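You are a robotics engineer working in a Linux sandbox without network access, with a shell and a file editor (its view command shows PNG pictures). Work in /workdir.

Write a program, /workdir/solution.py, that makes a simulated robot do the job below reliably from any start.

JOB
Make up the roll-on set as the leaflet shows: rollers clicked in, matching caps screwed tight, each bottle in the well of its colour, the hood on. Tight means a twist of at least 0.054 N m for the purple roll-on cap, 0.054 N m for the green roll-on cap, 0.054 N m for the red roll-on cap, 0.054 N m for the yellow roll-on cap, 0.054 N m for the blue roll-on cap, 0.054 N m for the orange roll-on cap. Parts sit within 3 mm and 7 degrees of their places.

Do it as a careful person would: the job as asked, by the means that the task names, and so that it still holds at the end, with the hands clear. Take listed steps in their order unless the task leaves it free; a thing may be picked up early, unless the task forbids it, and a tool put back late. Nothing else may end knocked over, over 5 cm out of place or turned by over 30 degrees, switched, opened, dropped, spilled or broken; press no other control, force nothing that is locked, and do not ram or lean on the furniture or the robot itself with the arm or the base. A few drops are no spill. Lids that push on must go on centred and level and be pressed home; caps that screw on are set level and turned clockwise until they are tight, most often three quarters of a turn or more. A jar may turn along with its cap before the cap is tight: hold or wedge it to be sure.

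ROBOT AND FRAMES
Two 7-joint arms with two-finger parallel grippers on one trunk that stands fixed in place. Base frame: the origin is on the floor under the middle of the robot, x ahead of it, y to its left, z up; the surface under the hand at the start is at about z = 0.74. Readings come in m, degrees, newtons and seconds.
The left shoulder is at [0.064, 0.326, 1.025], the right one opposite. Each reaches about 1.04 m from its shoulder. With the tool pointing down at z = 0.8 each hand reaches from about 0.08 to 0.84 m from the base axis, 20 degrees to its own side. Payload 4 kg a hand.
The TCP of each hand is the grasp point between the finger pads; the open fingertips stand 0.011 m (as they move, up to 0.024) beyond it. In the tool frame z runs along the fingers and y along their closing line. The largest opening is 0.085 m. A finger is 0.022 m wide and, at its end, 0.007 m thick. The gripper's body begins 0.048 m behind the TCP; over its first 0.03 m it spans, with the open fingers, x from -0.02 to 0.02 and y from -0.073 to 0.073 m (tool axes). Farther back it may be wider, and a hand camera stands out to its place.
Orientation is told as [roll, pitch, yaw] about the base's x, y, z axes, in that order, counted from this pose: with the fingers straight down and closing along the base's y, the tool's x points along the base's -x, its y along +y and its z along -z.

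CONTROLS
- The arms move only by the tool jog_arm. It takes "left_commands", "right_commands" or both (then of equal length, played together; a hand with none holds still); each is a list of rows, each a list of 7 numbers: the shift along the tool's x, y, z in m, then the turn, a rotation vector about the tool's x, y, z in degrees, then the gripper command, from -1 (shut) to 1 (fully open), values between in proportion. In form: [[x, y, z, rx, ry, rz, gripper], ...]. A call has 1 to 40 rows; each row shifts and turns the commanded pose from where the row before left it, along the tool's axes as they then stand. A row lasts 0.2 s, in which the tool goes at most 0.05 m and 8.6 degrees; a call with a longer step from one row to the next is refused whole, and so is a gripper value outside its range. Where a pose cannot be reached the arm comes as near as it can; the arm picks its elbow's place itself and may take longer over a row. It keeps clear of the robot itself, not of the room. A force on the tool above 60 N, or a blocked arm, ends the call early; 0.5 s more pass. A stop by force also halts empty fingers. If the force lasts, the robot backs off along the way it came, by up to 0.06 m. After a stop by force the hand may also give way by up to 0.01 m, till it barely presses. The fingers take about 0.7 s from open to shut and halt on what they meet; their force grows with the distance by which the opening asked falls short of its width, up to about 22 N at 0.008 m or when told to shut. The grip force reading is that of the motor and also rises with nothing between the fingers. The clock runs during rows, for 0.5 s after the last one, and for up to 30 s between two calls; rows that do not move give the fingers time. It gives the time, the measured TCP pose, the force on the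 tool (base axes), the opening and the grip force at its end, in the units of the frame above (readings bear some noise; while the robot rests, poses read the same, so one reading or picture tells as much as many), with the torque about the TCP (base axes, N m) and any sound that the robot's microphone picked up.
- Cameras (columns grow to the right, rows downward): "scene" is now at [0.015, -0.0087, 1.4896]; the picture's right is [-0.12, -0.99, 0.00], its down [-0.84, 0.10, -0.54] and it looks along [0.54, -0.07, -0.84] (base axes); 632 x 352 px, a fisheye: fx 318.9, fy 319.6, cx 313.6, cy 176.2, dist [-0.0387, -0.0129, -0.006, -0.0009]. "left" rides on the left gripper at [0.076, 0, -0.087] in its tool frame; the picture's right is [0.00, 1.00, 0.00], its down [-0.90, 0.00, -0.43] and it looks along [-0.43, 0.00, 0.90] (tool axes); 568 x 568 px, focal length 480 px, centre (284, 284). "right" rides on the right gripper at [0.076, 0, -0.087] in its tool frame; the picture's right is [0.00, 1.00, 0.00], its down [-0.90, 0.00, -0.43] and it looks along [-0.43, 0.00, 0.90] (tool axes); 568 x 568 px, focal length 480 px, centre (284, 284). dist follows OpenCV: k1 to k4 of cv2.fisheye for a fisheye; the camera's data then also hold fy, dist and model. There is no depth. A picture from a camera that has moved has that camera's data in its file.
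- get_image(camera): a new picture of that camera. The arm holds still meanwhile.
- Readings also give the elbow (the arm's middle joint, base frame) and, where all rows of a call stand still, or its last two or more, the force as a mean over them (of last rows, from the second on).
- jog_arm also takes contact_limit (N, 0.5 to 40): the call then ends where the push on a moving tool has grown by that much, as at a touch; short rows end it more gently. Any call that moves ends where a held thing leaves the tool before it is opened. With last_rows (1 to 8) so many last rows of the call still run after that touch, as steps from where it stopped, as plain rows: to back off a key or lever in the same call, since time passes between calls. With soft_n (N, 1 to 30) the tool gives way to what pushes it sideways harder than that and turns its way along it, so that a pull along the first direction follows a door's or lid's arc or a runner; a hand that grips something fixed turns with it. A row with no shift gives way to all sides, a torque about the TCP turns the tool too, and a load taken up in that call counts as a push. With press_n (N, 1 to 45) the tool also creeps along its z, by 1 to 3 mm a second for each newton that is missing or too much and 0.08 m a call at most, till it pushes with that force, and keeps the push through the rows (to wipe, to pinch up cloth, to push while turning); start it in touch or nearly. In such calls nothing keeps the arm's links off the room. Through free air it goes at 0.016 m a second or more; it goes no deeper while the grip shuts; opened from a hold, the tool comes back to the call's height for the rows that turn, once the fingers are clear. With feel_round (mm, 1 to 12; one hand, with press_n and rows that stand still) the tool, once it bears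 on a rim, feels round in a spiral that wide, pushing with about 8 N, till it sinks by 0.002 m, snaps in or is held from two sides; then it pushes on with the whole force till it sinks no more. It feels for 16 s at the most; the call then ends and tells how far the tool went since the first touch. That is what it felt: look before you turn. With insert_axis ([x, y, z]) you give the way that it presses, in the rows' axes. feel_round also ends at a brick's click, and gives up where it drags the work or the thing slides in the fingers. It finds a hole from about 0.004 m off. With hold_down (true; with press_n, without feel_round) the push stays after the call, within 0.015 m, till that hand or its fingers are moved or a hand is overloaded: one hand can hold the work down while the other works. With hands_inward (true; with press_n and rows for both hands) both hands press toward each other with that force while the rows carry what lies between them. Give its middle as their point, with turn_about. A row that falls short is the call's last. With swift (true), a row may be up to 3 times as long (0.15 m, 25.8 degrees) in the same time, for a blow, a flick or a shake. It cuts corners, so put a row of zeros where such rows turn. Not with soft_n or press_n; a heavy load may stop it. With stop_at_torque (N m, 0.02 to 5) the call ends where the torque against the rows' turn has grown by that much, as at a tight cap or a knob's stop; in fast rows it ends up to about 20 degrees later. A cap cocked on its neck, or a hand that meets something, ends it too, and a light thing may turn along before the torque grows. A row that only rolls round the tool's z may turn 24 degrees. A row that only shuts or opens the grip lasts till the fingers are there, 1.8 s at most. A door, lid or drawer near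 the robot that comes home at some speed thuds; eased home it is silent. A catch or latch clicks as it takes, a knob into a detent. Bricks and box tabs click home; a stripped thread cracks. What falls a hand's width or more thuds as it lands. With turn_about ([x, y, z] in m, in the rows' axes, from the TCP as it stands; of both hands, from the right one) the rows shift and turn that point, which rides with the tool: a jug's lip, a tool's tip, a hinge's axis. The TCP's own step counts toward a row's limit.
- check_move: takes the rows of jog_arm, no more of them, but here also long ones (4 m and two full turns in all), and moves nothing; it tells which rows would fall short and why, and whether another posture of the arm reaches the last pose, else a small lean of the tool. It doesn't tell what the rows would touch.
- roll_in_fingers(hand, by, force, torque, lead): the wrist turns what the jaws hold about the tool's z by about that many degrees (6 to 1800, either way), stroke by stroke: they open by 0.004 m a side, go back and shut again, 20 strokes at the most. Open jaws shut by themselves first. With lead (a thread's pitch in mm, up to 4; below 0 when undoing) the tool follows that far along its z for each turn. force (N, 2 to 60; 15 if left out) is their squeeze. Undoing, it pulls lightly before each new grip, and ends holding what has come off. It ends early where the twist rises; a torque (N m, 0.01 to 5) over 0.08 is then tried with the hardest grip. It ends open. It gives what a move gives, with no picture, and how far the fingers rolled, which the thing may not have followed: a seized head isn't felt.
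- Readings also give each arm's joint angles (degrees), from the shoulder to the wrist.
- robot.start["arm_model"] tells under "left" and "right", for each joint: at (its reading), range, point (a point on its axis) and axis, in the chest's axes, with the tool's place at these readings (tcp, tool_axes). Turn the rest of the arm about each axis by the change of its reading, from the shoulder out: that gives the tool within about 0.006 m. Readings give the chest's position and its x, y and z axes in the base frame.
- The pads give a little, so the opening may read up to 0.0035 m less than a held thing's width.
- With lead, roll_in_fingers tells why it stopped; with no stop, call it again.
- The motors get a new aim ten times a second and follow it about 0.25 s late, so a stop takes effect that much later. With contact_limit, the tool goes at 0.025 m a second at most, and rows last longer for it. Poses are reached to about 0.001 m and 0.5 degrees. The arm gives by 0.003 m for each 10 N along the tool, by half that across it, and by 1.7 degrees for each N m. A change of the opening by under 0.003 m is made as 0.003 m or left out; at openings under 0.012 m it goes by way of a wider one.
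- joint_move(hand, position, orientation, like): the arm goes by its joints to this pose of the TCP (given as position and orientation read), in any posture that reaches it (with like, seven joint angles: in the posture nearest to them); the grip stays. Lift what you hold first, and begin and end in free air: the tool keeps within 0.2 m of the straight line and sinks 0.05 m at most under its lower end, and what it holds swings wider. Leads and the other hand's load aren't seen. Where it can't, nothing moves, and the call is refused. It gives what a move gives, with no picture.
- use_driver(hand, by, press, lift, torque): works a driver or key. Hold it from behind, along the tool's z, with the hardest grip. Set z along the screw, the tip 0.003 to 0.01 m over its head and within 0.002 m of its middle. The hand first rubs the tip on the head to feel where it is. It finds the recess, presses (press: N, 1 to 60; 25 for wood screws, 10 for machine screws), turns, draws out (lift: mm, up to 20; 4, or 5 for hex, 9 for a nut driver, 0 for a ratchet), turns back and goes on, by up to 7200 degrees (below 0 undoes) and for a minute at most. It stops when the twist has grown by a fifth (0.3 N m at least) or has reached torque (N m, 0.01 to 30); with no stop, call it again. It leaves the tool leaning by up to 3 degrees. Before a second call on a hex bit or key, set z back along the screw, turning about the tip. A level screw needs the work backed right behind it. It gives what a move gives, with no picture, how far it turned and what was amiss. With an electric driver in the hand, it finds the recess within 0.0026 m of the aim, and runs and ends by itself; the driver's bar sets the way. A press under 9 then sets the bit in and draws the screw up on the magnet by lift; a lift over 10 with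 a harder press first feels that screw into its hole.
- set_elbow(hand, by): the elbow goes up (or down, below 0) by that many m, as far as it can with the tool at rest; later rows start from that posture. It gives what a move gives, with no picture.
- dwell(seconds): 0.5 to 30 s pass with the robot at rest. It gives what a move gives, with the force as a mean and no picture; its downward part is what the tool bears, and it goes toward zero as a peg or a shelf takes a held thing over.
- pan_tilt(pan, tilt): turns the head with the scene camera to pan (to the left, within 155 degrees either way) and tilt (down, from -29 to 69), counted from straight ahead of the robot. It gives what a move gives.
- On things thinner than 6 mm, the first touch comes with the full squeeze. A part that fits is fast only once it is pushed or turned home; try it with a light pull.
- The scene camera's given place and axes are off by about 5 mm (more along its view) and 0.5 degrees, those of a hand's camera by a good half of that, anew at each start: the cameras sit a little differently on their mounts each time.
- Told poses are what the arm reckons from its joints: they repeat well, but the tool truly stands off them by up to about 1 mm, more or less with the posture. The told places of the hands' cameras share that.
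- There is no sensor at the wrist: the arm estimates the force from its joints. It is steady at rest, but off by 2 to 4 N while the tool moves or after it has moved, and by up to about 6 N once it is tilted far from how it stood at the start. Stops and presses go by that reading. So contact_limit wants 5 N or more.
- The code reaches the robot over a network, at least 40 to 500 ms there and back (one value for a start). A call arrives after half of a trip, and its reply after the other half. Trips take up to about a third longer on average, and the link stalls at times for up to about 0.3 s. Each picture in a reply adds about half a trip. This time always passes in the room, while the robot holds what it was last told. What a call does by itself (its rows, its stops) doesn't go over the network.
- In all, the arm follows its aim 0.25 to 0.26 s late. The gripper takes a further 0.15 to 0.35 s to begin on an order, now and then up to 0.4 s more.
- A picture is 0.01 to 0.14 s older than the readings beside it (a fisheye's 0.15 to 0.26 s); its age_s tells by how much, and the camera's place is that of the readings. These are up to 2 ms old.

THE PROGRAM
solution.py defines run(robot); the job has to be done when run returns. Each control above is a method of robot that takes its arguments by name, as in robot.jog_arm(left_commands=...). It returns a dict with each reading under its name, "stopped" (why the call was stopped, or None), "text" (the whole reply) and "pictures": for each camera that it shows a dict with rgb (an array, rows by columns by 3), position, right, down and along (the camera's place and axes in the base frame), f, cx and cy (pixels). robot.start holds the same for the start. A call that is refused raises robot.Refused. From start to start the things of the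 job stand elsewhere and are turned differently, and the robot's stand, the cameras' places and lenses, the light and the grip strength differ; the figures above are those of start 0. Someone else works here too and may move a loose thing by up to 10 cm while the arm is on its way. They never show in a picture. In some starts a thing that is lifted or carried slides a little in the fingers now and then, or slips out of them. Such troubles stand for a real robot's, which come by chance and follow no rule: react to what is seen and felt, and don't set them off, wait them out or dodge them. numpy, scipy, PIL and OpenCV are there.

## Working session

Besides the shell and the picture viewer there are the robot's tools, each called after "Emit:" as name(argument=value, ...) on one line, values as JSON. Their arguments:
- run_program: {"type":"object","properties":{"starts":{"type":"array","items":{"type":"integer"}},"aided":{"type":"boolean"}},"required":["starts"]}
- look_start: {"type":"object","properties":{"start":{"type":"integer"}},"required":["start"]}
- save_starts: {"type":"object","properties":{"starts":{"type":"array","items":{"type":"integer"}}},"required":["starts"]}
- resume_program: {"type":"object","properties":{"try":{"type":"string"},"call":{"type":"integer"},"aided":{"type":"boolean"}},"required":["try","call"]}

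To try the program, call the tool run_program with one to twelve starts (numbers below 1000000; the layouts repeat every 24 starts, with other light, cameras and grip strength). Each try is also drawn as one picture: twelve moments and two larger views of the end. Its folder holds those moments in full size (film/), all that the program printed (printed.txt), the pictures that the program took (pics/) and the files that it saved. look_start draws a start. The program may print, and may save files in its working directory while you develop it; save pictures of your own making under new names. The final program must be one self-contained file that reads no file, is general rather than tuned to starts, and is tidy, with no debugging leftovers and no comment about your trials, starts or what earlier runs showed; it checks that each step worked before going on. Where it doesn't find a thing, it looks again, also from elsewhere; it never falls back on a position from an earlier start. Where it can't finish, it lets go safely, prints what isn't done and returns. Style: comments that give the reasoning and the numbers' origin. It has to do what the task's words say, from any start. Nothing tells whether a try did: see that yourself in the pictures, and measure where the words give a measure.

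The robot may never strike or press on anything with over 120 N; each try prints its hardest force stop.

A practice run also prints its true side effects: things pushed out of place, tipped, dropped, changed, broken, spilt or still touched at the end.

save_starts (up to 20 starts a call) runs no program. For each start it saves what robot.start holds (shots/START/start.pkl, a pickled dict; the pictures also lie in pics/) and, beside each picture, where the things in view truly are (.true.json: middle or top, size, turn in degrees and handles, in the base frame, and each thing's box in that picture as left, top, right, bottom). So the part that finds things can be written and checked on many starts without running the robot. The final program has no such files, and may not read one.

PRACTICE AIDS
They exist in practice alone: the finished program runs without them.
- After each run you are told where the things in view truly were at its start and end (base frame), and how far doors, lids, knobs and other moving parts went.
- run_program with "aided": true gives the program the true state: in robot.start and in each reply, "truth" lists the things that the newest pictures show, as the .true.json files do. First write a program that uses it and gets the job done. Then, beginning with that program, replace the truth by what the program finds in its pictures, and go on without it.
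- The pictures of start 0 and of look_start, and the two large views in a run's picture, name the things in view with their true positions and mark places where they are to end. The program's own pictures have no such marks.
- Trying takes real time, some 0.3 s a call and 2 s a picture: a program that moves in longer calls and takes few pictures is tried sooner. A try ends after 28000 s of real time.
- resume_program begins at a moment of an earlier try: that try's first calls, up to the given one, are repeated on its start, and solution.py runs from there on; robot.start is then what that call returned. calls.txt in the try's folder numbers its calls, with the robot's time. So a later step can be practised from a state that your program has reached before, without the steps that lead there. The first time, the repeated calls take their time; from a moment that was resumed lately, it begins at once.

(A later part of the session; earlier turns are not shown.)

View /tmp/m.png

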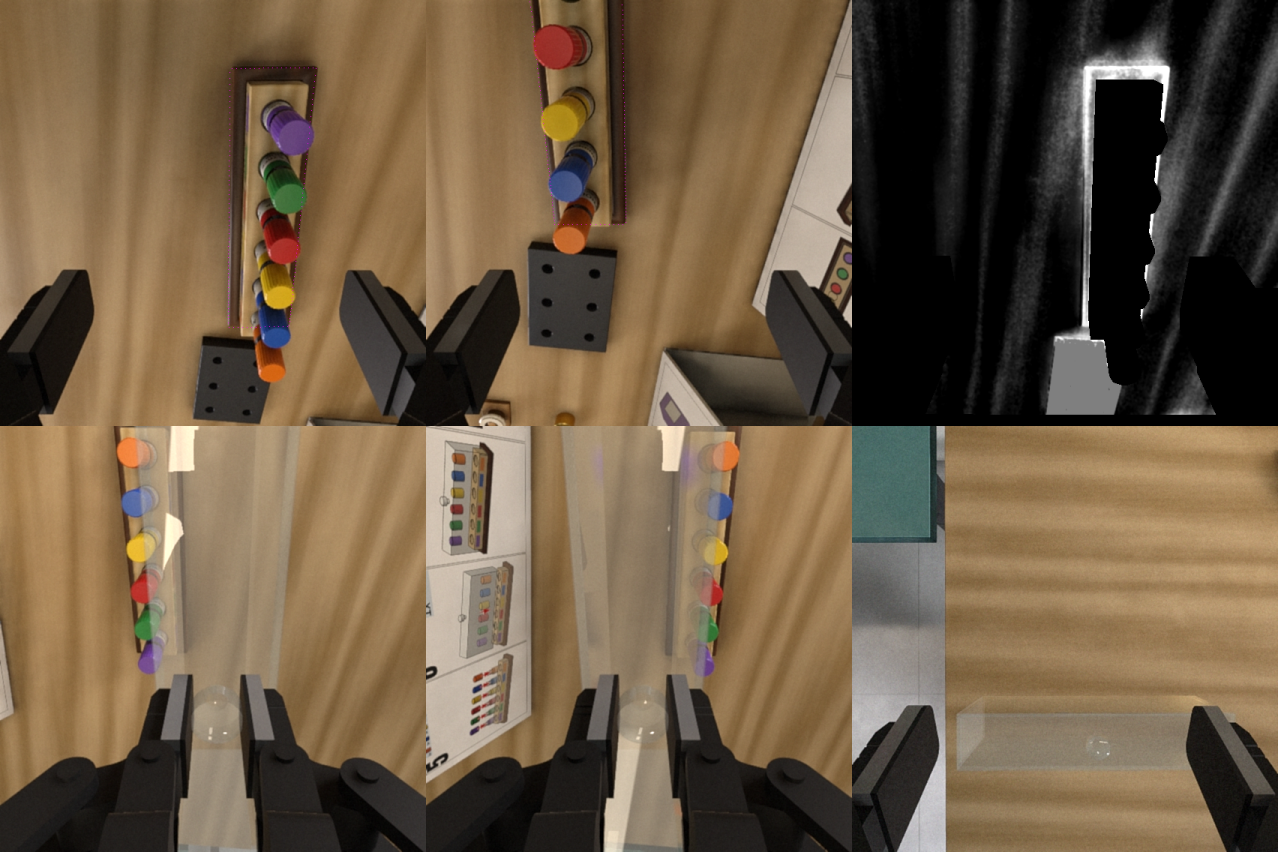

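```bash
cd /workdir; ls; wc -l src/*.py tools/*.py; cat src/00_head.py src/10_geometry.py src/20_room.py
```

```text
__pycache__
pics
runs
shots
solution.py
src
start0
tools
    43 src/00_head.py
   213 src/10_geometry.py
   104 src/20_room.py
   524 src/30_vision.py
   316 src/40_arm.py
   147 src/50_plan.py
   524 src/60_job.py
    81 tools/base.py
    49 tools/cal1.py
    52 tools/collect.py
   105 tools/dev.py
   103 tools/fake.py
    24 tools/ik.py
    17 tools/kin.py
    27 tools/meas.py
    11 tools/mont.py
    72 tools/off.py
    19 tools/p1.py
    13 tools/p10.py
    18 tools/p11.py
    39 tools/p2.py
    28 tools/p3.py
    16 tools/p4.py
    22 tools/p5.py
     7 tools/p6.py
    10 tools/p7.py
    15 tools/p8.py
     6 tools/p9.py
    72 tools/vis0.py
  2677 total
"""Makes up the roll-on set in the leaflet's order: block, bottles, rollers, caps, hood.

Lengths are in m and angles in degrees. The sizes of the kit's parts were measured in
pictures and between the fingers; their places are always found with the hand cameras.
"""
import collections
import functools
import itertools
import math

import cv2
import numpy as np
from scipy import ndimage
from scipy.spatial import cKDTree
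from scipy.spatial.transform import Rotation

TABLE = 0.74
UP = np.array([0.0, 0.0, 1.0])

# Length, width and height of the kit's three boxes. The hood's height is without its knob.
PLINTH = (0.236, 0.060, 0.014)
BLOCK = (0.216, 0.038, 0.030)
HOOD = (0.224, 0.046, 0.090)
RECESS_DEPTH = 0.007
KNOB_RADIUS, KNOB_HEIGHT = 0.009, 0.018
WELL_STEPS = (np.arange(6) - 2.5) * 0.035
WELL_RADIUS, WELL_DEPTH = 0.0115, 0.020

# Heights in the made-up set.
BLOCK_SEAT = TABLE + PLINTH[2] - RECESS_DEPTH
BLOCK_TOP = BLOCK_SEAT + BLOCK[2]
BOTTLE_SEAT = BLOCK_TOP - WELL_DEPTH
BOTTLE_HEIGHT = 0.062
NECK_TOP = BOTTLE_SEAT + BOTTLE_HEIGHT
HOOD_SEAT = TABLE + PLINTH[2]

COLOURS = ("purple", "green", "red", "yellow", "blue", "orange")


class Trouble(Exception):
    """A step did not work; the message says how."""


# ---------------------------------------------------------------- geometry

def turn(axis, degrees):
    return Rotation.from_euler(axis, degrees, degrees=True).as_matrix()


def wrap(degrees):
    return (degrees + 180) % 360 - 180


def level_way(heading):
    return np.array([math.cos(math.radians(heading)), math.sin(math.radians(heading)), 0.0])


def heading_of(vector):
    return math.degrees(math.atan2(vector[1], vector[0]))


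class Pose:
    """A place and three axes (the columns of R)."""

    def __init__(self, p, R=np.eye(3)):
        self.p = np.array(p, float)
        self.R = R

    def __matmul__(self, other):
        return Pose(self.p + self.R @ other.p, self.R @ other.R)

    def __add__(self, shift):
        return Pose(self.p + shift, self.R)

    def inverse(self):
        return Pose(-self.R.T @ self.p, self.R.T)

    def apply(self, points):
        return points @ self.R.T + self.p

    @property
    def yaw(self):
        return heading_of(self.R[:, 0])


def standing(x, y, z, yaw=0.0):
    return Pose([x, y, z], turn("z", yaw))


def lying(x, y, z, heading):
    """A round part on its side; its own z, which is up in the set, points along the heading."""
    return Pose([x, y, z], turn("z", heading) @ turn("y", 90))


def level_motion(before, after):
    """The shift and turn on the table that take one pose to another."""
    R = turn("z", heading_of((after.R @ before.R.T)[:, 0]))
    return Pose((after.p - R @ before.p) * [1, 1, 0], R)


def tool_axes(heading, tilt=0.0, roll=0.0):
    """Tilt 0 points down with the camera toward the heading; tilt 90 is level with the camera on top."""
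    return turn("yxz", [-tilt, roll, heading]) @ np.diag([1.0, -1, -1])


# The robot counts its angles from this pose of the tool.
TOOL_ZERO = np.diag([-1.0, 1, -1])
# A frame for the tool in which its closing line is upright: what slides between the pads moves level in it.
SLIDING = Pose([0, 0, 0], turn("x", 90))


def axes_from_angles(angles):
    return turn("xyz", angles) @ TOOL_ZERO


def angles_from_axes(R):
    """Roll, pitch and yaw; roll is worked out last, so a level tool (pitch 90) is no special case."""
    M = R @ TOOL_ZERO
    yaw = heading_of(M[:, 0])
    pitch = math.degrees(math.atan2(-M[2, 0], math.hypot(M[0, 0], M[1, 0])))
    rest = (turn("z", yaw) @ turn("y", pitch)).T @ M
    return [math.degrees(math.atan2(rest[2, 1], rest[1, 1])), pitch, yaw]


def ring(radius, height=0.0, count=32):
    a = np.linspace(0, 2 * np.pi, count, endpoint=False)
    return np.c_[radius * np.cos(a), radius * np.sin(a), np.full(count, height)]


def lathe(*profile):
    """Points on a round solid, from (height, radius) pairs in mm."""
    return np.vstack([ring(r / 1000, h / 1000) for h, r in profile])


def lattice(xs, ys, zs, pitch):
    """Points that fill a box, its corners included."""
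    ticks = [np.linspace(a, b, int(math.ceil(abs(b - a) / pitch)) + 1) for a, b in (xs, ys, zs)]
    return np.array(list(itertools.product(*ticks)))


def box_points(size, pitch=1.0):
    return lattice((-size[0] / 2, size[0] / 2), (-size[1] / 2, size[1] / 2), (0, size[2]), pitch)


class Chain:
    """An arm as shoulder, elbow and wrist. That is within a centimetre of the real one:
    enough to choose postures and to check paths."""

    def __init__(self, start, name):
        model = start["arm_model"][name]
        point, axis, tcp = np.array(model["point"]), np.array(model["axis"]), np.array(model["tcp"])
        self.shoulder = np.array(start["chest position"]) + [point[0, 0], point[0, 1], point[1, 2]]
        links = np.array([UP, point[3] - point[1], point[5] - point[3], tcp - point[5]])
        self.upper, self.fore, self.hand = np.linalg.norm(links[1:], axis=1)
        self.sign = np.ones(7)
        self.sign[::2] = np.sign((links * axis[::2]).sum(1))
        self.limit = np.array(model["range"])[:, 1]
        # 3 mm short of straight leaves the elbow bent by 10 degrees.
        self.reach = self.upper + self.fore - 0.003

    def forward(self, joints):
        """Elbows, wrists, TCPs and tool axes for rows of joint angles."""
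        a = np.atleast_2d(joints) * self.sign
        first = turn("ZY", a[:, :2])
        second = first @ turn("ZY", a[:, 2:4])
        third = second @ turn("ZYZ", a[:, 4:])
        elbow = self.shoulder + self.upper * first[:, :, 2]
        wrist = elbow + self.fore * second[:, :, 2]
        return elbow, wrist, wrist + self.hand * third[:, :, 2], third * [-1, -1, 1]

    def stretch(self, pose):
        return np.linalg.norm(pose.p - self.hand * pose.R[:, 2] - self.shoulder)

    def postures(self, pose):
        """All joint angles within range that give the pose, with the elbow above the arm's line and off the trunk."""
        span = self.stretch(pose)
        if not 0.27 < span < self.reach:
            return np.zeros((0, 7))
        wrist = pose.p - self.hand * pose.R[:, 2]
        line = (wrist - self.shoulder) / span
        rise = UP - line * line[2]
        rise /= np.linalg.norm(rise)
        foot = (self.upper ** 2 - self.fore ** 2 + span ** 2) / (2 * span)
        swivel = np.radians(np.arange(-60, 61, 2.0))[:, None]
        elbow = self.shoulder + foot * line + math.sqrt(self.upper ** 2 - foot ** 2) * (
            np.cos(swivel) * rise + np.sin(swivel) * np.cross(line, rise))
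        upper, fore = (elbow - self.shoulder) / self.upper, (wrist - elbow) / self.fore
        hinge = np.cross(upper, fore)
        hinge /= np.linalg.norm(hinge, axis=1)[:, None]
        a1 = np.arctan2(upper[:, 1], upper[:, 0])
        across = np.c_[-np.sin(a1), np.cos(a1), 0 * a1]
        a3 = np.arctan2((np.cross(across, hinge) * upper).sum(1), (across * hinge).sum(1))
        arm = np.c_[a1, np.arccos(upper[:, 2]), a3, np.arccos((upper * fore).sum(1))]
        M = np.stack([np.cross(hinge, fore), hinge, fore], 1) @ (pose.R * [-1, -1, 1])
        hand = np.c_[np.arctan2(M[:, 1, 2], M[:, 0, 2]), np.arccos(np.clip(M[:, 2, 2], -1, 1)),
                     np.arctan2(M[:, 2, 1], -M[:, 2, 0])]
        flipped = hand * [1, -1, 1] + [np.pi, 0, np.pi]
        joints = wrap(np.degrees(np.r_[np.c_[arm, hand], np.c_[arm, flipped]]) * self.sign)
        clear = np.tile(self.off_trunk(elbow, wrist, pose.p) > 0.015, 2)
        return joints[clear & (abs(joints) < self.limit - 4).all(1)]

    @staticmethod
    def off_trunk(elbow, wrist, tcp):
        """How far the forearm and the hand keep outside a column that takes in the trunk and the head."""
        limbs = np.array(np.broadcast_arrays(elbow, (elbow + wrist) / 2, wrist, (wrist + tcp) / 2, tcp))
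        return np.hypot(limbs[..., 0] + 0.07, limbs[..., 1]).min(0) - 0.135

    def strain(self, joints):
        """How awkward postures are: elbow swung out, forearm twisted, joints near their ends."""
        near_end = np.maximum(0, 18 - (self.limit - abs(joints)))
        return ((joints[..., 2] / 50) ** 2 + (joints[..., 4] / 80) ** 2 + (near_end ** 2).sum(-1) / 50
                + np.maximum(0, 25 - joints[..., 3]) ** 2 / 100)

    def posture(self, pose, near=None):
        """The easiest posture for the pose, or the one nearest to given angles; None if there is none."""
        joints = self.postures(pose)
        if not len(joints):
            return None
        cost = self.strain(joints) if near is None else ((joints - near) ** 2).sum(1)
        return joints[cost.argmin()]

    def within_reach(self, pose):
        """The pose, leaned toward the shoulder about the TCP as far as the reach asks for."""
        axis = np.cross(pose.R[:, 2], pose.p - self.shoulder)
        axis /= np.linalg.norm(axis)
        for lean in range(60):
            leaned = Pose(pose.p, Rotation.from_rotvec(axis * lean, degrees=True).as_matrix() @ pose.R)
            if self.stretch(leaned) < self.reach - 0.002:
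                break
        return leaned


def tip_length(opening):
    """How far the fingertips stand beyond the TCP: they swing on 57 mm links."""
    return 0.0103 + math.sqrt(0.0571 ** 2 - (opening / 2 - 0.0049) ** 2) - 0.043


def finger_boxes(opening):
    """(x, y, z) ranges, in tool axes, of the tip, root and links of both fingers."""
    tip, half = tip_length(opening), opening / 2
    boxes = [((-0.011, 0.011), (half, half + 0.008), (tip - 0.018, tip)),
             ((-0.0125, 0.0125), (half, half + 0.014), (tip - 0.04, tip - 0.018)),
             ((-0.019, 0.019), (half, half + 0.032), (tip - 0.065, tip - 0.04)),
             ((-0.02, 0.02), (0.0, max(0.064, half + 0.032)), (-0.09, -0.05))]
    return boxes + [(x, (-y[1], -y[0]), z) for x, y, z in boxes]


@functools.lru_cache(64)
def hand_points(opening):
    """The hand from fingertips to wrist joint, with the camera's housing."""
    fingers = [lattice(*box, 0.008 if box[2][1] > -0.005 else 0.016) for box in finger_boxes(opening)]
    body = [ring(0.04 if z > -0.14 else 0.047, z, 12) for z in np.arange(-0.085, -0.35, -0.03)]
    camera = lattice((0.045, 0.095), (-0.047, 0.047), (-0.12, -0.075), 0.025)
    return np.vstack(fingers + body + [camera])


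# ---------------------------------------------------------------- what stands on the table

# Round parts: radius, and the ends along their own z. A bottle's origin is its bottom,
# a roller's the shoulder that seats on the neck, a cap's its open end.
ROUND = {"bottle": (0.010, 0.0, BOTTLE_HEIGHT), "roller": (0.00665, -0.007, 0.012), "cap": (0.0098, 0.0, 0.025)}
BOXES = {"plinth": PLINTH, "block": BLOCK, "hood": HOOD}


class Thing:
    """A part of the set. A box has its origin in the middle of its bottom and x along its length."""

    def __init__(self, kind, pose, colour=None):
        self.kind, self.pose, self.colour = kind, pose, colour
        # How surely it is known which way round the part lies.
        self.lead = 0.0
        # Fitted: in its place in the set. Fast: clicked in or screwed tight.
        self.fitted = self.fast = False

    def __str__(self):
        return f"{self.colour} {self.kind}" if self.colour else self.kind

    @property
    def middle(self):
        low, high = ROUND[self.kind][1:] if self.kind in ROUND else (0, BOXES[self.kind][2])
        return self.pose.p + self.pose.R[:, 2] * (low + high) / 2

    @property
    def lies(self):
        return abs(self.pose.R[2, 2]) < 0.5

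    def points(self):
        """Its skin, in its own axes."""
        if self.kind in BOXES:
            return box_points(BOXES[self.kind], 0.03)
        radius, low, high = ROUND[self.kind]
        return np.vstack([ring(radius, z, 8) for z in np.linspace(low, high, 4)])

    def distance(self, points):
        own = self.pose.inverse().apply(points)
        if self.kind in ROUND:
            radius, low, high = ROUND[self.kind]
            out = np.c_[np.hypot(own[:, 0], own[:, 1]) - radius, np.maximum(low - own[:, 2], own[:, 2] - high)]
        else:
            half = np.array(BOXES[self.kind]) / 2
            out = abs(own - half * UP) - half
        gap = np.linalg.norm(np.maximum(out, 0), axis=1) + np.minimum(out.max(1), 0)
        if self.kind == "hood":
            knob = np.linalg.norm(own - UP * (HOOD[2] + KNOB_HEIGHT / 2), axis=1) - KNOB_HEIGHT * 0.8
            gap = np.minimum(gap, knob)
        return gap


# The part of the table that is searched and mapped: x range, y range.
AREA = ((0.22, 0.96), (-0.66, 0.54))
VOXEL = 0.005


class Room:
    """The set's parts, and the distance to everything else: leaflets, holders, other kits."""

    def __init__(self):
        self.things = []
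        self.foreign = None
        self.table = None

    def all(self, kind, colour=None):
        return [t for t in self.things if t.kind == kind and colour in (None, t.colour)]

    def one(self, kind, colour=None):
        return next(iter(self.all(kind, colour)), None)

    def fitted(self, kind, colour=None):
        return next((t for t in self.all(kind, colour) if t.fitted), None)

    def move_set(self, motion):
        for thing in self.things:
            if thing.fitted:
                thing.pose = motion @ thing.pose

    def on_table(self, points):
        cells = (points[:, :2] - [AREA[0][0], AREA[1][0]]) / VOXEL
        return ndimage.map_coordinates(self.table.astype(np.uint8), cells.T, order=0).all()

    def set_heights(self, heights):
        """Takes a map of the foreign things' heights over the table, one cell a voxel."""
        filled = heights[:, :, None] > (np.arange(80) + 0.5) * VOXEL
        self.foreign = ndimage.distance_transform_edt(~filled).astype(np.float32) * VOXEL - VOXEL / 2

    def clearance(self, points, skip=()):
        """The least distance from the points to anything but the table top and the things skipped."""
        least = 0.2
        if self.foreign is not None:
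            cells = (points - [AREA[0][0], AREA[1][0], TABLE + VOXEL / 2]) / VOXEL
            least = min(least, ndimage.map_coordinates(self.foreign, cells.T, order=1, mode="nearest").min())
        low = points[points[:, 2] < TABLE + 0.2]
        if len(low):
            corners = low.min(0), low.max(0)
            for thing in self.things:
                away = np.linalg.norm(thing.middle - np.clip(thing.middle, *corners))
                if thing not in skip and away - (0.04 if thing.kind in ROUND else 0.13) < least:
                    least = min(least, thing.distance(low).min())
        return least
```

```bash
cd /workdir; cat src/30_vision.py | head -420
```

```text
# ---------------------------------------------------------------- pictures

# Log green/red and log blue/red of each colour, less those of the table's wood.
HUES = {"purple": (-0.18, 0.72), "green": (0.83, 0.54), "red": (-0.89, -0.66), "yellow": (0.0, -1.06),
        "blue": (0.6, 1.46), "orange": (-0.44, -1.06), "white": (0.14, 0.37)}


class Camera:
    """A hand camera: its lens, its place on the hand, and how it sees the table's wood."""

    def __init__(self, mount, picture):
        self.mount = mount
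        self.focal = picture["f"]
        # The told centre counts from a pixel's corner, OpenCV from its middle.
        self.centre = np.array([picture["cx"], picture["cy"]]) - 0.5
        self.size = picture["rgb"].shape[:2]
        self.wood = None

    def project(self, tool, points):
        seen = (tool @ self.mount).inverse().apply(points)
        return seen[..., :2] / np.maximum(seen[..., 2:], 0.01) * self.focal + self.centre

    def covered(self, tool, solids, rim):
        """The pixels that convex solids cover, and a rim around them."""
        mask = np.zeros(self.size, np.uint8)
        for points in solids:
            pixels = np.clip(self.project(tool, points), -5000, 5000)
            cv2.fillConvexPoly(mask, cv2.convexHull(np.round(pixels).astype(np.int32)), 1)
        return cv2.dilate(mask, np.ones((2 * rim + 1, 2 * rim + 1), np.uint8)) > 0

    def blind(self, opening, load=None):
        """The pixels behind the fingers and what they hold. The rim of 10 covers an uncalibrated mount."""
        solids = [lattice(*box, 1.0) for box in finger_boxes(opening)]
        return self.covered(Pose([0, 0, 0]), solids + ([] if load is None else [load]), 10)


def sample(image, pixels):
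    """The image's values at the pixels; NaN outside it."""
    flat = pixels.reshape(-1, 2).astype(np.float32)
    count = len(flat)
    flat = np.resize(flat, (count // 1000 + 1, 1000, 2)) if count else np.zeros((1, 1, 2), np.float32)
    values = cv2.remap(image, flat[..., 0], flat[..., 1], cv2.INTER_LINEAR,
                       borderMode=cv2.BORDER_CONSTANT, borderValue=(np.nan,) * 4)
    return values.reshape(-1, *image.shape[2:])[:count].reshape(pixels.shape[:-1] + image.shape[2:])


def ramp(values, zero, one):
    return np.clip((values - zero) / (one - zero), 0, 1)


def mean_of(values, axis=None, empty=np.nan):
    """The mean of the values that are not NaN."""
    count = np.isfinite(values).sum(axis)
    return np.where(count > 0, np.nansum(values, axis) / np.maximum(count, 1), empty)


class View:
    """A picture as logarithms of brightness, green/red and blue/red, each less that of the table's wood.
    That takes out the light's strength and colour, and a shadow changes the first of them alone."""

    def __init__(self, rgb, camera, tool, opening, load=None):
        self.camera, self.tool = camera, tool
        smooth = cv2.GaussianBlur(rgb.astype(np.float32), (0, 0), 0.8) + 6
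        log = np.log(smooth)
        self.tone = np.dstack([np.log(smooth.mean(2)), log[..., 1] - log[..., 0], log[..., 2] - log[..., 0]])
        self.tone[camera.blind(opening, load)] = np.nan
        self.cues = {}

    @property
    def eye(self):
        return (self.tool @ self.camera.mount).p

    def project(self, points):
        return self.camera.project(self.tool, points)

    def cue(self, name):
        if name not in self.cues:
            self.cues[name] = self.work_out(name).astype(np.float32)
        return self.cues[name]

    def at(self, name, points):
        return sample(self.cue(name), self.project(points))

    def work_out(self, name):
        """An image that is about 1 on things of one kind, 0 on wood and NaN where nothing can be told."""
        bright, green, blue = np.moveaxis(self.tone - self.camera.wood, 2, 0)
        if name == "bare":
            return ramp(np.hypot(green * 2, blue), 0.24, 0.2) * ramp(bright, -1.3, -1.2)
        if name == "black":
            return ramp(np.hypot(green - HUES["white"][0], blue - HUES["white"][1]), 0.2, 0.15) * ramp(bright, -0.15, -0.2)
        # The hood's top greys the wood by about 0.3; paper is at 0.41 or more.
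        tint = cv2.GaussianBlur(blue + green, (0, 0), 1.0)
        if name == "tint":
            return np.clip(tint / 0.3, -0.2, 1.0)
        if name == "glazed":
            return ramp(tint, 0.1, 0.22) * ramp(tint, 0.42, 0.36)
        if name in HUES:
            hue = np.array(HUES[name])
            along = (green * hue[0] + blue * hue[1]) / (hue @ hue)
            aside = (green * hue[1] - blue * hue[0]) / np.linalg.norm(hue)
            like = np.clip(along, 0, 1) * np.exp(-(aside / (0.06 + 0.17 * np.hypot(green, blue))) ** 2)
            # White lies on the way from wood to blue, and differs from the black holders by brightness.
            return like * ramp(along, 2.2, 1.6) * ramp(bright, -0.5, -0.2) if name == "white" else like
        # Brightness is counted from the lighter wood nearby, since the arms cast wide, soft shadows.
        small = cv2.resize(np.nan_to_num(np.minimum(bright, 0.3)), None, fx=0.125, fy=0.125)
        around = cv2.GaussianBlur(ndimage.percentile_filter(small, 65, 21), (0, 0), 4)
        dark = cv2.resize(around, bright.shape[::-1]) - bright
        if name == "dark":
            return dark
        if name == "solid":
            return np.maximum(ramp(np.hypot(green * 2, blue), 0.12, 0.42), ramp(dark, 0.2, 0.7))
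        if name == "walnut":
            # The plinth is 0.5 darker and 0.1 redder than the table; its recess's walls are to count no more.
            return (ramp(dark, 0.0, 0.6) + ramp(cv2.GaussianBlur(green, (0, 0), 0.8), 0.0, -0.12)) / 2
        if name == "dark wood":
            return ramp(dark, 0.0, 0.6) * ramp(np.hypot(green * 2, blue), 0.48, 0.36)
        raise KeyError(name)


def learn_wood(views):
    """The middle of the work area is mostly bare wood in any layout."""
    patch = lattice((0.36, 0.72), (-0.45, 0.3), (TABLE, TABLE), 0.006)
    for camera in {view.camera for view in views}:
        tones = np.vstack([sample(v.tone, v.project(patch)) for v in views if v.camera is camera])
        camera.wood = np.nanmedian(tones, 0)


# ---------------------------------------------------------------- outlines

# Each shape is a list of convex solids in the thing's own axes.
SHAPES = {
    "bottle": [lathe((0, 9.3), (1, 10), (48.5, 10), (51, 8.6), (52.5, 6.7)), lathe((52, 6.5), (62, 6.5))],
    "roller": [lathe((0, 6.65), (8, 6.65), (9.5, 5.2)), lathe((-7, 3.6), (-6, 4.4), (0, 4.4))],
    "cap": [lathe((0, 9.8), (24.3, 9.8), (25, 9.1))],
    "block": [ring(WELL_RADIUS, BLOCK[2]) + [x, 0, 0] for x in WELL_STEPS],
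    "plinth": [box_points((PLINTH[0] - 0.001, PLINTH[1] - 0.0007, PLINTH[2] - 0.0005))],
    "hood": [box_points((HOOD[0], HOOD[1], 0.0)) + UP * HOOD[2]],
}
WELL = [ring(WELL_RADIUS, WELL_DEPTH)]
NECK = [lathe((47.5, 10), (48.5, 10), (51, 8.6), (52.5, 6.7)), SHAPES["bottle"][1]]
CUES = {"bottle": "solid", "roller": "white", "block": "dark", "plinth": "walnut", "hood": "tint"}


def outline(view, shape, pose):
    """Points on the shape's outline (own axes), every 3 pixels, and the outward normals in the picture."""
    hulls = []
    for solid in shape:
        pixels = view.project(pose.apply(solid)).astype(np.float32)
        order = cv2.convexHull(pixels, returnPoints=False, clockwise=False)[:, 0]
        hulls.append((pixels[order], solid[order]))
    points, normals = [], []
    for pixels, corners in hulls:
        sides = np.roll(pixels, -1, 0) - pixels
        lengths = np.linalg.norm(sides, axis=1) + 1e-9
        starts = np.r_[0, np.cumsum(lengths)]
        ticks = np.arange(0, starts[-1], max(3, starts[-1] / 400))
        side = np.searchsorted(starts, ticks, "right") - 1
        share = ((ticks - starts[side]) / lengths[side])[:, None]
        normal = np.c_[sides[side, 1], -sides[side, 0]] / lengths[side, None]
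        outside = pixels[side] + share * sides[side] + normal
        keep = np.ones(len(ticks), bool)
        for other, _ in hulls:
            if other is not pixels:
                edge = np.roll(other, -1, 0) - other
                facing = np.c_[edge[:, 1], -edge[:, 0]] / (np.linalg.norm(edge, axis=1)[:, None] + 1e-9)
                keep &= (outside @ facing.T - (other * facing).sum(1)).max(1) > 1
        points.append((corners[side] + share * (np.roll(corners, -1, 0) - corners)[side])[keep])
        normals.append(normal[keep])
    return np.vstack(points), np.vstack(normals)


def uncovered(view, cue, things):
    """The cue, less what the things cover. The hood covers nothing."""
    solids = [thing.pose.apply(thing.points()) for thing in things if thing.kind != "hood"]
    return np.where(view.camera.covered(view.tool, solids, 3), np.float32(np.nan), view.cue(cue))


class Sighting:
    """One shape, sought by one cue in several views. What other things cover is left out."""

    def __init__(self, views, shape, cue, others=()):
        self.shape = shape
        corners = np.vstack(shape)
        self.middle = (corners.min(0) + corners.max(0)) / 2
        self.long_axis = np.ptp(corners, axis=0).argmax()
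        self.layers = [(view, uncovered(view, cue, others)) for view in views]

    def profiles(self, pose, offsets):
        """The cue across the outline, at these offsets (pixels, outward)."""
        for view, image in self.layers:
            points, normals = outline(view, self.shape, pose)
            pixels = view.project(pose.apply(points))
            yield view, points, normals, pixels, sample(image, pixels[:, None] + normals[:, None] * offsets[:, None])

    def contrast(self, pose):
        """How much stronger the cue is just inside the outline than just outside.
        It counts for less where few points are seen, or where only a part of the shape's length fits."""
        found = np.vstack([np.zeros((0, 2))] + [
            np.c_[points[:, self.long_axis], values[:, 0] - values[:, 1]]
            for _, points, _, _, values in self.profiles(pose, np.array([-2.5, 2.5]))])
        along, steps = found[np.isfinite(found[:, 1])].T
        if not len(steps):
            return 0.0
        sixth = np.digitize(along, np.linspace(along.min(), along.max(), 7)[1:-1])
        means = ndimage.mean(steps, sixth, np.unique(sixth))
        return float((means.mean() - means.std() / 2) * len(steps) / (len(steps) + 10))

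    def moved(self, pose, shift, spin):
        pivot, R = pose.apply(self.middle), turn("z", spin)
        return Pose(pivot + shift + R @ (pose.p - pivot), R @ pose.R)

    def settle(self, pose, shift, spin):
        """The best of all poses within a level shift and a spin. The root keeps a few strong edges from winning."""
        spans = np.diag([shift, shift, spin])
        trials = lattice((-1, 1), (-1, 1), (-1, 1), 0.17)
        offsets = np.arange(-40, 40.1, 0.5)
        votes = -1e-6 * abs(trials).sum(1)
        for view, points, normals, pixels, values in self.profiles(pose, offsets):
            fall = np.sqrt(np.fmax(0, -ndimage.gaussian_filter1d(values, 2.4, axis=1, order=1, truncate=2)))
            motion = [((view.project(self.moved(pose, [x, y, 0], a).apply(points)) - pixels) * normals).sum(1)
                      for x, y, a in spans]
            index = np.clip(np.rint((trials @ motion - offsets[0]) * 2), 0, len(offsets) - 1).astype(int)
            votes += fall[np.arange(len(points)), index].sum(1)
        x, y, a = trials[votes.argmax()] @ spans
        return self.moved(pose, [x, y, 0], a)

    def edges(self, pose, reach):
        """For each outline point, the steepest fall of the cue within reach (pixels)."""
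        offsets = np.arange(-reach - 1.5, reach + 1.51, 0.25)
        found = []
        for view, points, normals, pixels, values in self.profiles(pose, offsets):
            seen = np.isfinite(values).all(1)
            if seen.sum() >= 8:
                fall = -ndimage.gaussian_filter1d(values[seen], 3, axis=1, order=1, mode="nearest")[:, 6:-6]
                # A view's points share their errors, so together they count as 50 at the most.
                weight = ramp(fall.max(1), 0, max(np.percentile(fall.max(1), 70), 1e-6)) * min(1, 50 / seen.sum())
                targets = pixels[seen] + normals[seen] * offsets[6:-6][fall.argmax(1)][:, None]
                found.append((view, points[seen], normals[seen], targets, weight))
        return found

    def solve(self, place, spread, reaches):
        """The parameters, all zero at first, for which place() puts the outline on the edges.
        Spread is how far each may be off. One more parameter takes up the edge's shift by blur."""
        spread = np.r_[spread, 0.5]
        x = np.zeros(len(spread))
        for reach in reaches:
            edges = self.edges(place((x * spread)[:-1]), reach)
            if not edges:
                break

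            def misfit(trial):
                pose = place((trial * spread)[:-1])
                return trial[-1] * spread[-1] + np.concatenate([
                    ((view.project(pose.apply(points)) - targets) * normals).sum(1)
                    for view, points, normals, targets, _ in edges])

            errors = misfit(x)
            slopes = np.array([misfit(x + 0.01 * way) - errors for way in np.eye(len(x))]) / 0.01
            step = np.zeros(len(x))
            for _ in range(6):
                weights = np.concatenate([edge[4] for edge in edges]) / (1 + ((errors + step @ slopes) * 3 / reach) ** 2)
                step = -np.linalg.solve(slopes * weights @ slopes.T + np.eye(len(x)), slopes * weights @ errors + x)
            x += step
        return (x * spread)[:-1]

    def refine(self, pose, shift=0.006, spin=3.0, rise=0.0):
        """The pose, shifted and turned on the table to fit; its height may change by about rise."""
        pose = self.settle(pose, shift, spin)
        x = self.solve(lambda x: self.moved(pose, x[:3], x[3]), [0.003, 0.003, rise, spin], (4, 3, 2, 2))
        return self.moved(pose, x[:3], x[3])


def calibrate(camera, views, block):
    """Corrects the camera's place on the hand, which is told about 3 mm and 0.3 degrees wrong,
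    so that views from all sides agree on the block's wells. Gives the block's pose."""
    sighting = Sighting(views, SHAPES["block"], "dark")
    told = camera.mount

    def place(x):
        camera.mount = told @ Pose(x[3:6], Rotation.from_rotvec(x[6:], degrees=True).as_matrix())
        return sighting.moved(block, [x[0], x[1], 0], x[2])

    return place(sighting.solve(place, [0.005, 0.005, 2.0, 0.002, 0.002, 0.004, 0.2, 0.2, 0.1], (16, 10, 6, 3, 2, 2)))


# ---------------------------------------------------------------- finding things

class Map:
    """A grid over a part of the table, on which the views are laid together."""

    def __init__(self, area, cell):
        self.cell = cell
        self.xs, self.ys = (np.arange(low, high, cell) for low, high in area)
        self.points = np.stack(np.meshgrid(self.xs, self.ys, [0.0], indexing="ij"), -1)[:, :, 0]

    def lay(self, view, image, height):
        """The view's image as it falls on a level plane at this height."""
        seen, camera = (view.tool @ view.camera.mount).inverse(), view.camera
        lens = np.array([[camera.focal, 0, camera.centre[0]], [0, camera.focal, camera.centre[1]], UP])
        plane = np.c_[seen.R[:, 1] * self.cell, seen.R[:, 0] * self.cell, seen.apply(self.points[0, 0] + UP * height)]
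        return cv2.warpPerspective(image, lens @ plane, (len(self.ys), len(self.xs)),
                                   flags=cv2.INTER_LINEAR | cv2.WARP_INVERSE_MAP, borderValue=np.nan)

    def layers(self, views, cue, height, others=()):
        return np.array([self.lay(view, uncovered(view, cue, others), height) for view in views])

    def offsets(self, radius):
        ticks = np.arange(-round(radius / self.cell), round(radius / self.cell) + 1) * self.cell
        return np.meshgrid(ticks, ticks, indexing="ij")

    @staticmethod
    def stand_out(image, inner, outer):
        """The mean under one template less that under another, where enough of both is seen."""
        means = []
        for template in (inner, outer):
            kernel = template.astype(np.float32) / template.sum()
            seen = cv2.filter2D(np.isfinite(image).astype(np.float32), -1, kernel, borderType=cv2.BORDER_CONSTANT)
            total = cv2.filter2D(np.nan_to_num(image).astype(np.float32), -1, kernel, borderType=cv2.BORDER_CONSTANT)
            means.append(np.where(seen > (0.6 if template is inner else 0.25), total / np.maximum(seen, 0.1), np.nan))
        return means[0] - means[1]

    def peaks(self, score, apart, least, count):
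        score = np.nan_to_num(score)
        tops = np.argwhere((score == ndimage.maximum_filter(score, round(2 * apart / self.cell))) & (score > least))
        return sorted(map(tuple, tops), key=lambda cell: -score[cell])[:count]

    def spots(self, views, cue, height, radius, gap, others):
        """Places where the cue fills a disc but not the ring at the gap's distance around it."""
        away = np.hypot(*self.offsets(gap + 0.004))
        disc, rim = away <= radius, (away >= gap) & (away <= gap + 0.004)
        score = self.stand_out(mean_of(self.layers(views, cue, height, others), 0), disc, rim)
        return [self.points[cell] for cell in self.peaks(score, 0.012, 0.15, 30)]


def facing(views, point, count=3):
    """The views that show a point, the nearest first."""
    seen = [view for view in views if np.isfinite(sample(view.tone, view.project(point + ring(0.012, 0, 6)))).all()]
    return sorted(seen, key=lambda view: np.linalg.norm(view.eye - point))[:count]


def find_box(views, kind, others):
    """Matches for the plinth, the block or the hood, each with its score."""
    length, width, height = BOXES[kind]
    grid = Map(AREA, VOXEL)
    cue = {"plinth": "dark wood", "block": "dark", "hood": "glazed"}[kind]
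    image = mean_of(grid.layers(views, cue, TABLE + height, others), 0)
    table = table_cells(views)
    image[~table] = np.nan
    dx, dy = grid.offsets(length / 2 + 0.02)
    yaws, scores = np.arange(-180, 0, 3.0), []
    for yaw in yaws:
        c, s, _ = level_way(yaw)
        u, v = abs(dx * c + dy * s) - length / 2, abs(dy * c - dx * s) - width / 2
        inner = (u < 0) & (v < 0)
        rim = (u < 0.012) & (v < 0.012) & ~inner
        if kind == "plinth":
            # Its edge alone is still seen when the block is in it.
            inner &= (u > -0.01) | (v > -0.01)
        if kind == "block":
            to_well = np.hypot(abs(u[..., None] + length / 2 - WELL_STEPS[3:]).min(-1), v + width / 2)
            score = grid.stand_out(image, to_well < WELL_RADIUS - 0.002, inner & (to_well > WELL_RADIUS + 0.001))
        else:
            score = grid.stand_out(image, inner, rim) + grid.stand_out(image, inner & (u > -0.02), rim & (v < 0))
        scores.append(np.nan_to_num(score) * table)
    scores = np.array(scores)
    found = []
    for cell in grid.peaks(scores.max(0), 0.02, 0.3, 4):
        sighting = Sighting(facing(views, grid.points[cell] + UP * (TABLE + height), 4), SHAPES[kind], CUES[kind], others)
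        pose = standing(*grid.points[cell][:2], TABLE, yaws[scores[(slice(None),) + cell].argmax()])
        pose = sighting.refine(sighting.settle(pose, 0.01, 4.0), 0.004, 1.5)
        found.append((Thing(kind, pose), (sighting.contrast(pose) + scores.max(0)[cell]) / 2))
    return found


def resting_poses(kind, point):
    """The ways in which a round part can rest with its middle over a point: on its side, and upright."""
    radius, low, high = ROUND[kind]
    middle = (low + high) / 2
    poses = [lying(*(point - level_way(h) * middle)[:2], TABLE + radius, h) for h in range(0, 360, 20)]
    return poses, standing(*point[:2], TABLE - low)


def label_colour(views, bottle):
    """The colour of a bottle's two coloured bands, and how fully the views show it there."""
    votes, total = np.zeros(len(COLOURS)), 1.0
    normals = ring(1.0, 0, 24) @ bottle.pose.R.T
    for view, height in itertools.product(views, (0.008, 0.011, 0.014, 0.038, 0.041, 0.044)):
        points = bottle.pose.apply(ring(ROUND["bottle"][0], height, 24))
        sight = view.eye - points
        frontal = np.maximum(0, (sight * normals).sum(1) / np.linalg.norm(sight, axis=1) - 0.2)
        shown = np.array([view.at(colour, points) for colour in COLOURS])
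        votes += np.nansum(shown * frontal, 1)
        total += frontal[np.isfinite(shown[0])].sum()
    return COLOURS[votes.argmax()], votes.max() / total


def read_block(views, block):
    """Turns the block's pose so that its labels are on its -y side, and gives each colour's well along its x."""
    poses = [block.pose, block.pose @ Pose([0, 0, 0], turn("z", 180))]
    votes = np.zeros((2, len(COLOURS), len(WELL_STEPS)))
    label = lattice((-0.007, 0.007), (-BLOCK[1] / 2, -BLOCK[1] / 2), (0.017, 0.023), 0.003)
    for (side, pose), view in itertools.product(enumerate(poses), views):
        sight = view.eye - pose.apply(label[0])
        frontal = max(0, -sight @ pose.R[:, 1] / np.linalg.norm(sight) - 0.15)
        points = pose.apply(label + np.outer(WELL_STEPS, [1, 0, 0])[:, None])
        votes[side] += [mean_of(view.at(colour, points), 1, 0.0) * frontal for colour in COLOURS]
    side = votes.max(2).min(1).argmax()
    wells = votes[side].argmax(1)
    if len(set(wells)) < len(COLOURS) or votes[side].max(1).min() < 0.03:
        raise Trouble("the block's labels cannot be read")
    block.pose = poses[side]
    return dict(zip(COLOURS, WELL_STEPS[wells]))


def open_end_lead(views, cap):
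    """Above zero if the cap's pose has its ends right; a close, slanting view adds up to about 0.5.
    An open end is darker in its middle than on its rim, and far darker than the cap's side."""
    lead, radius = 0.0, ROUND["cap"][0]
    for view, (height, outward) in itertools.product(views, ((0.0, -1), (ROUND["cap"][2], 1))):
        sight = cap.pose.inverse().apply(view.eye) - UP * height
```

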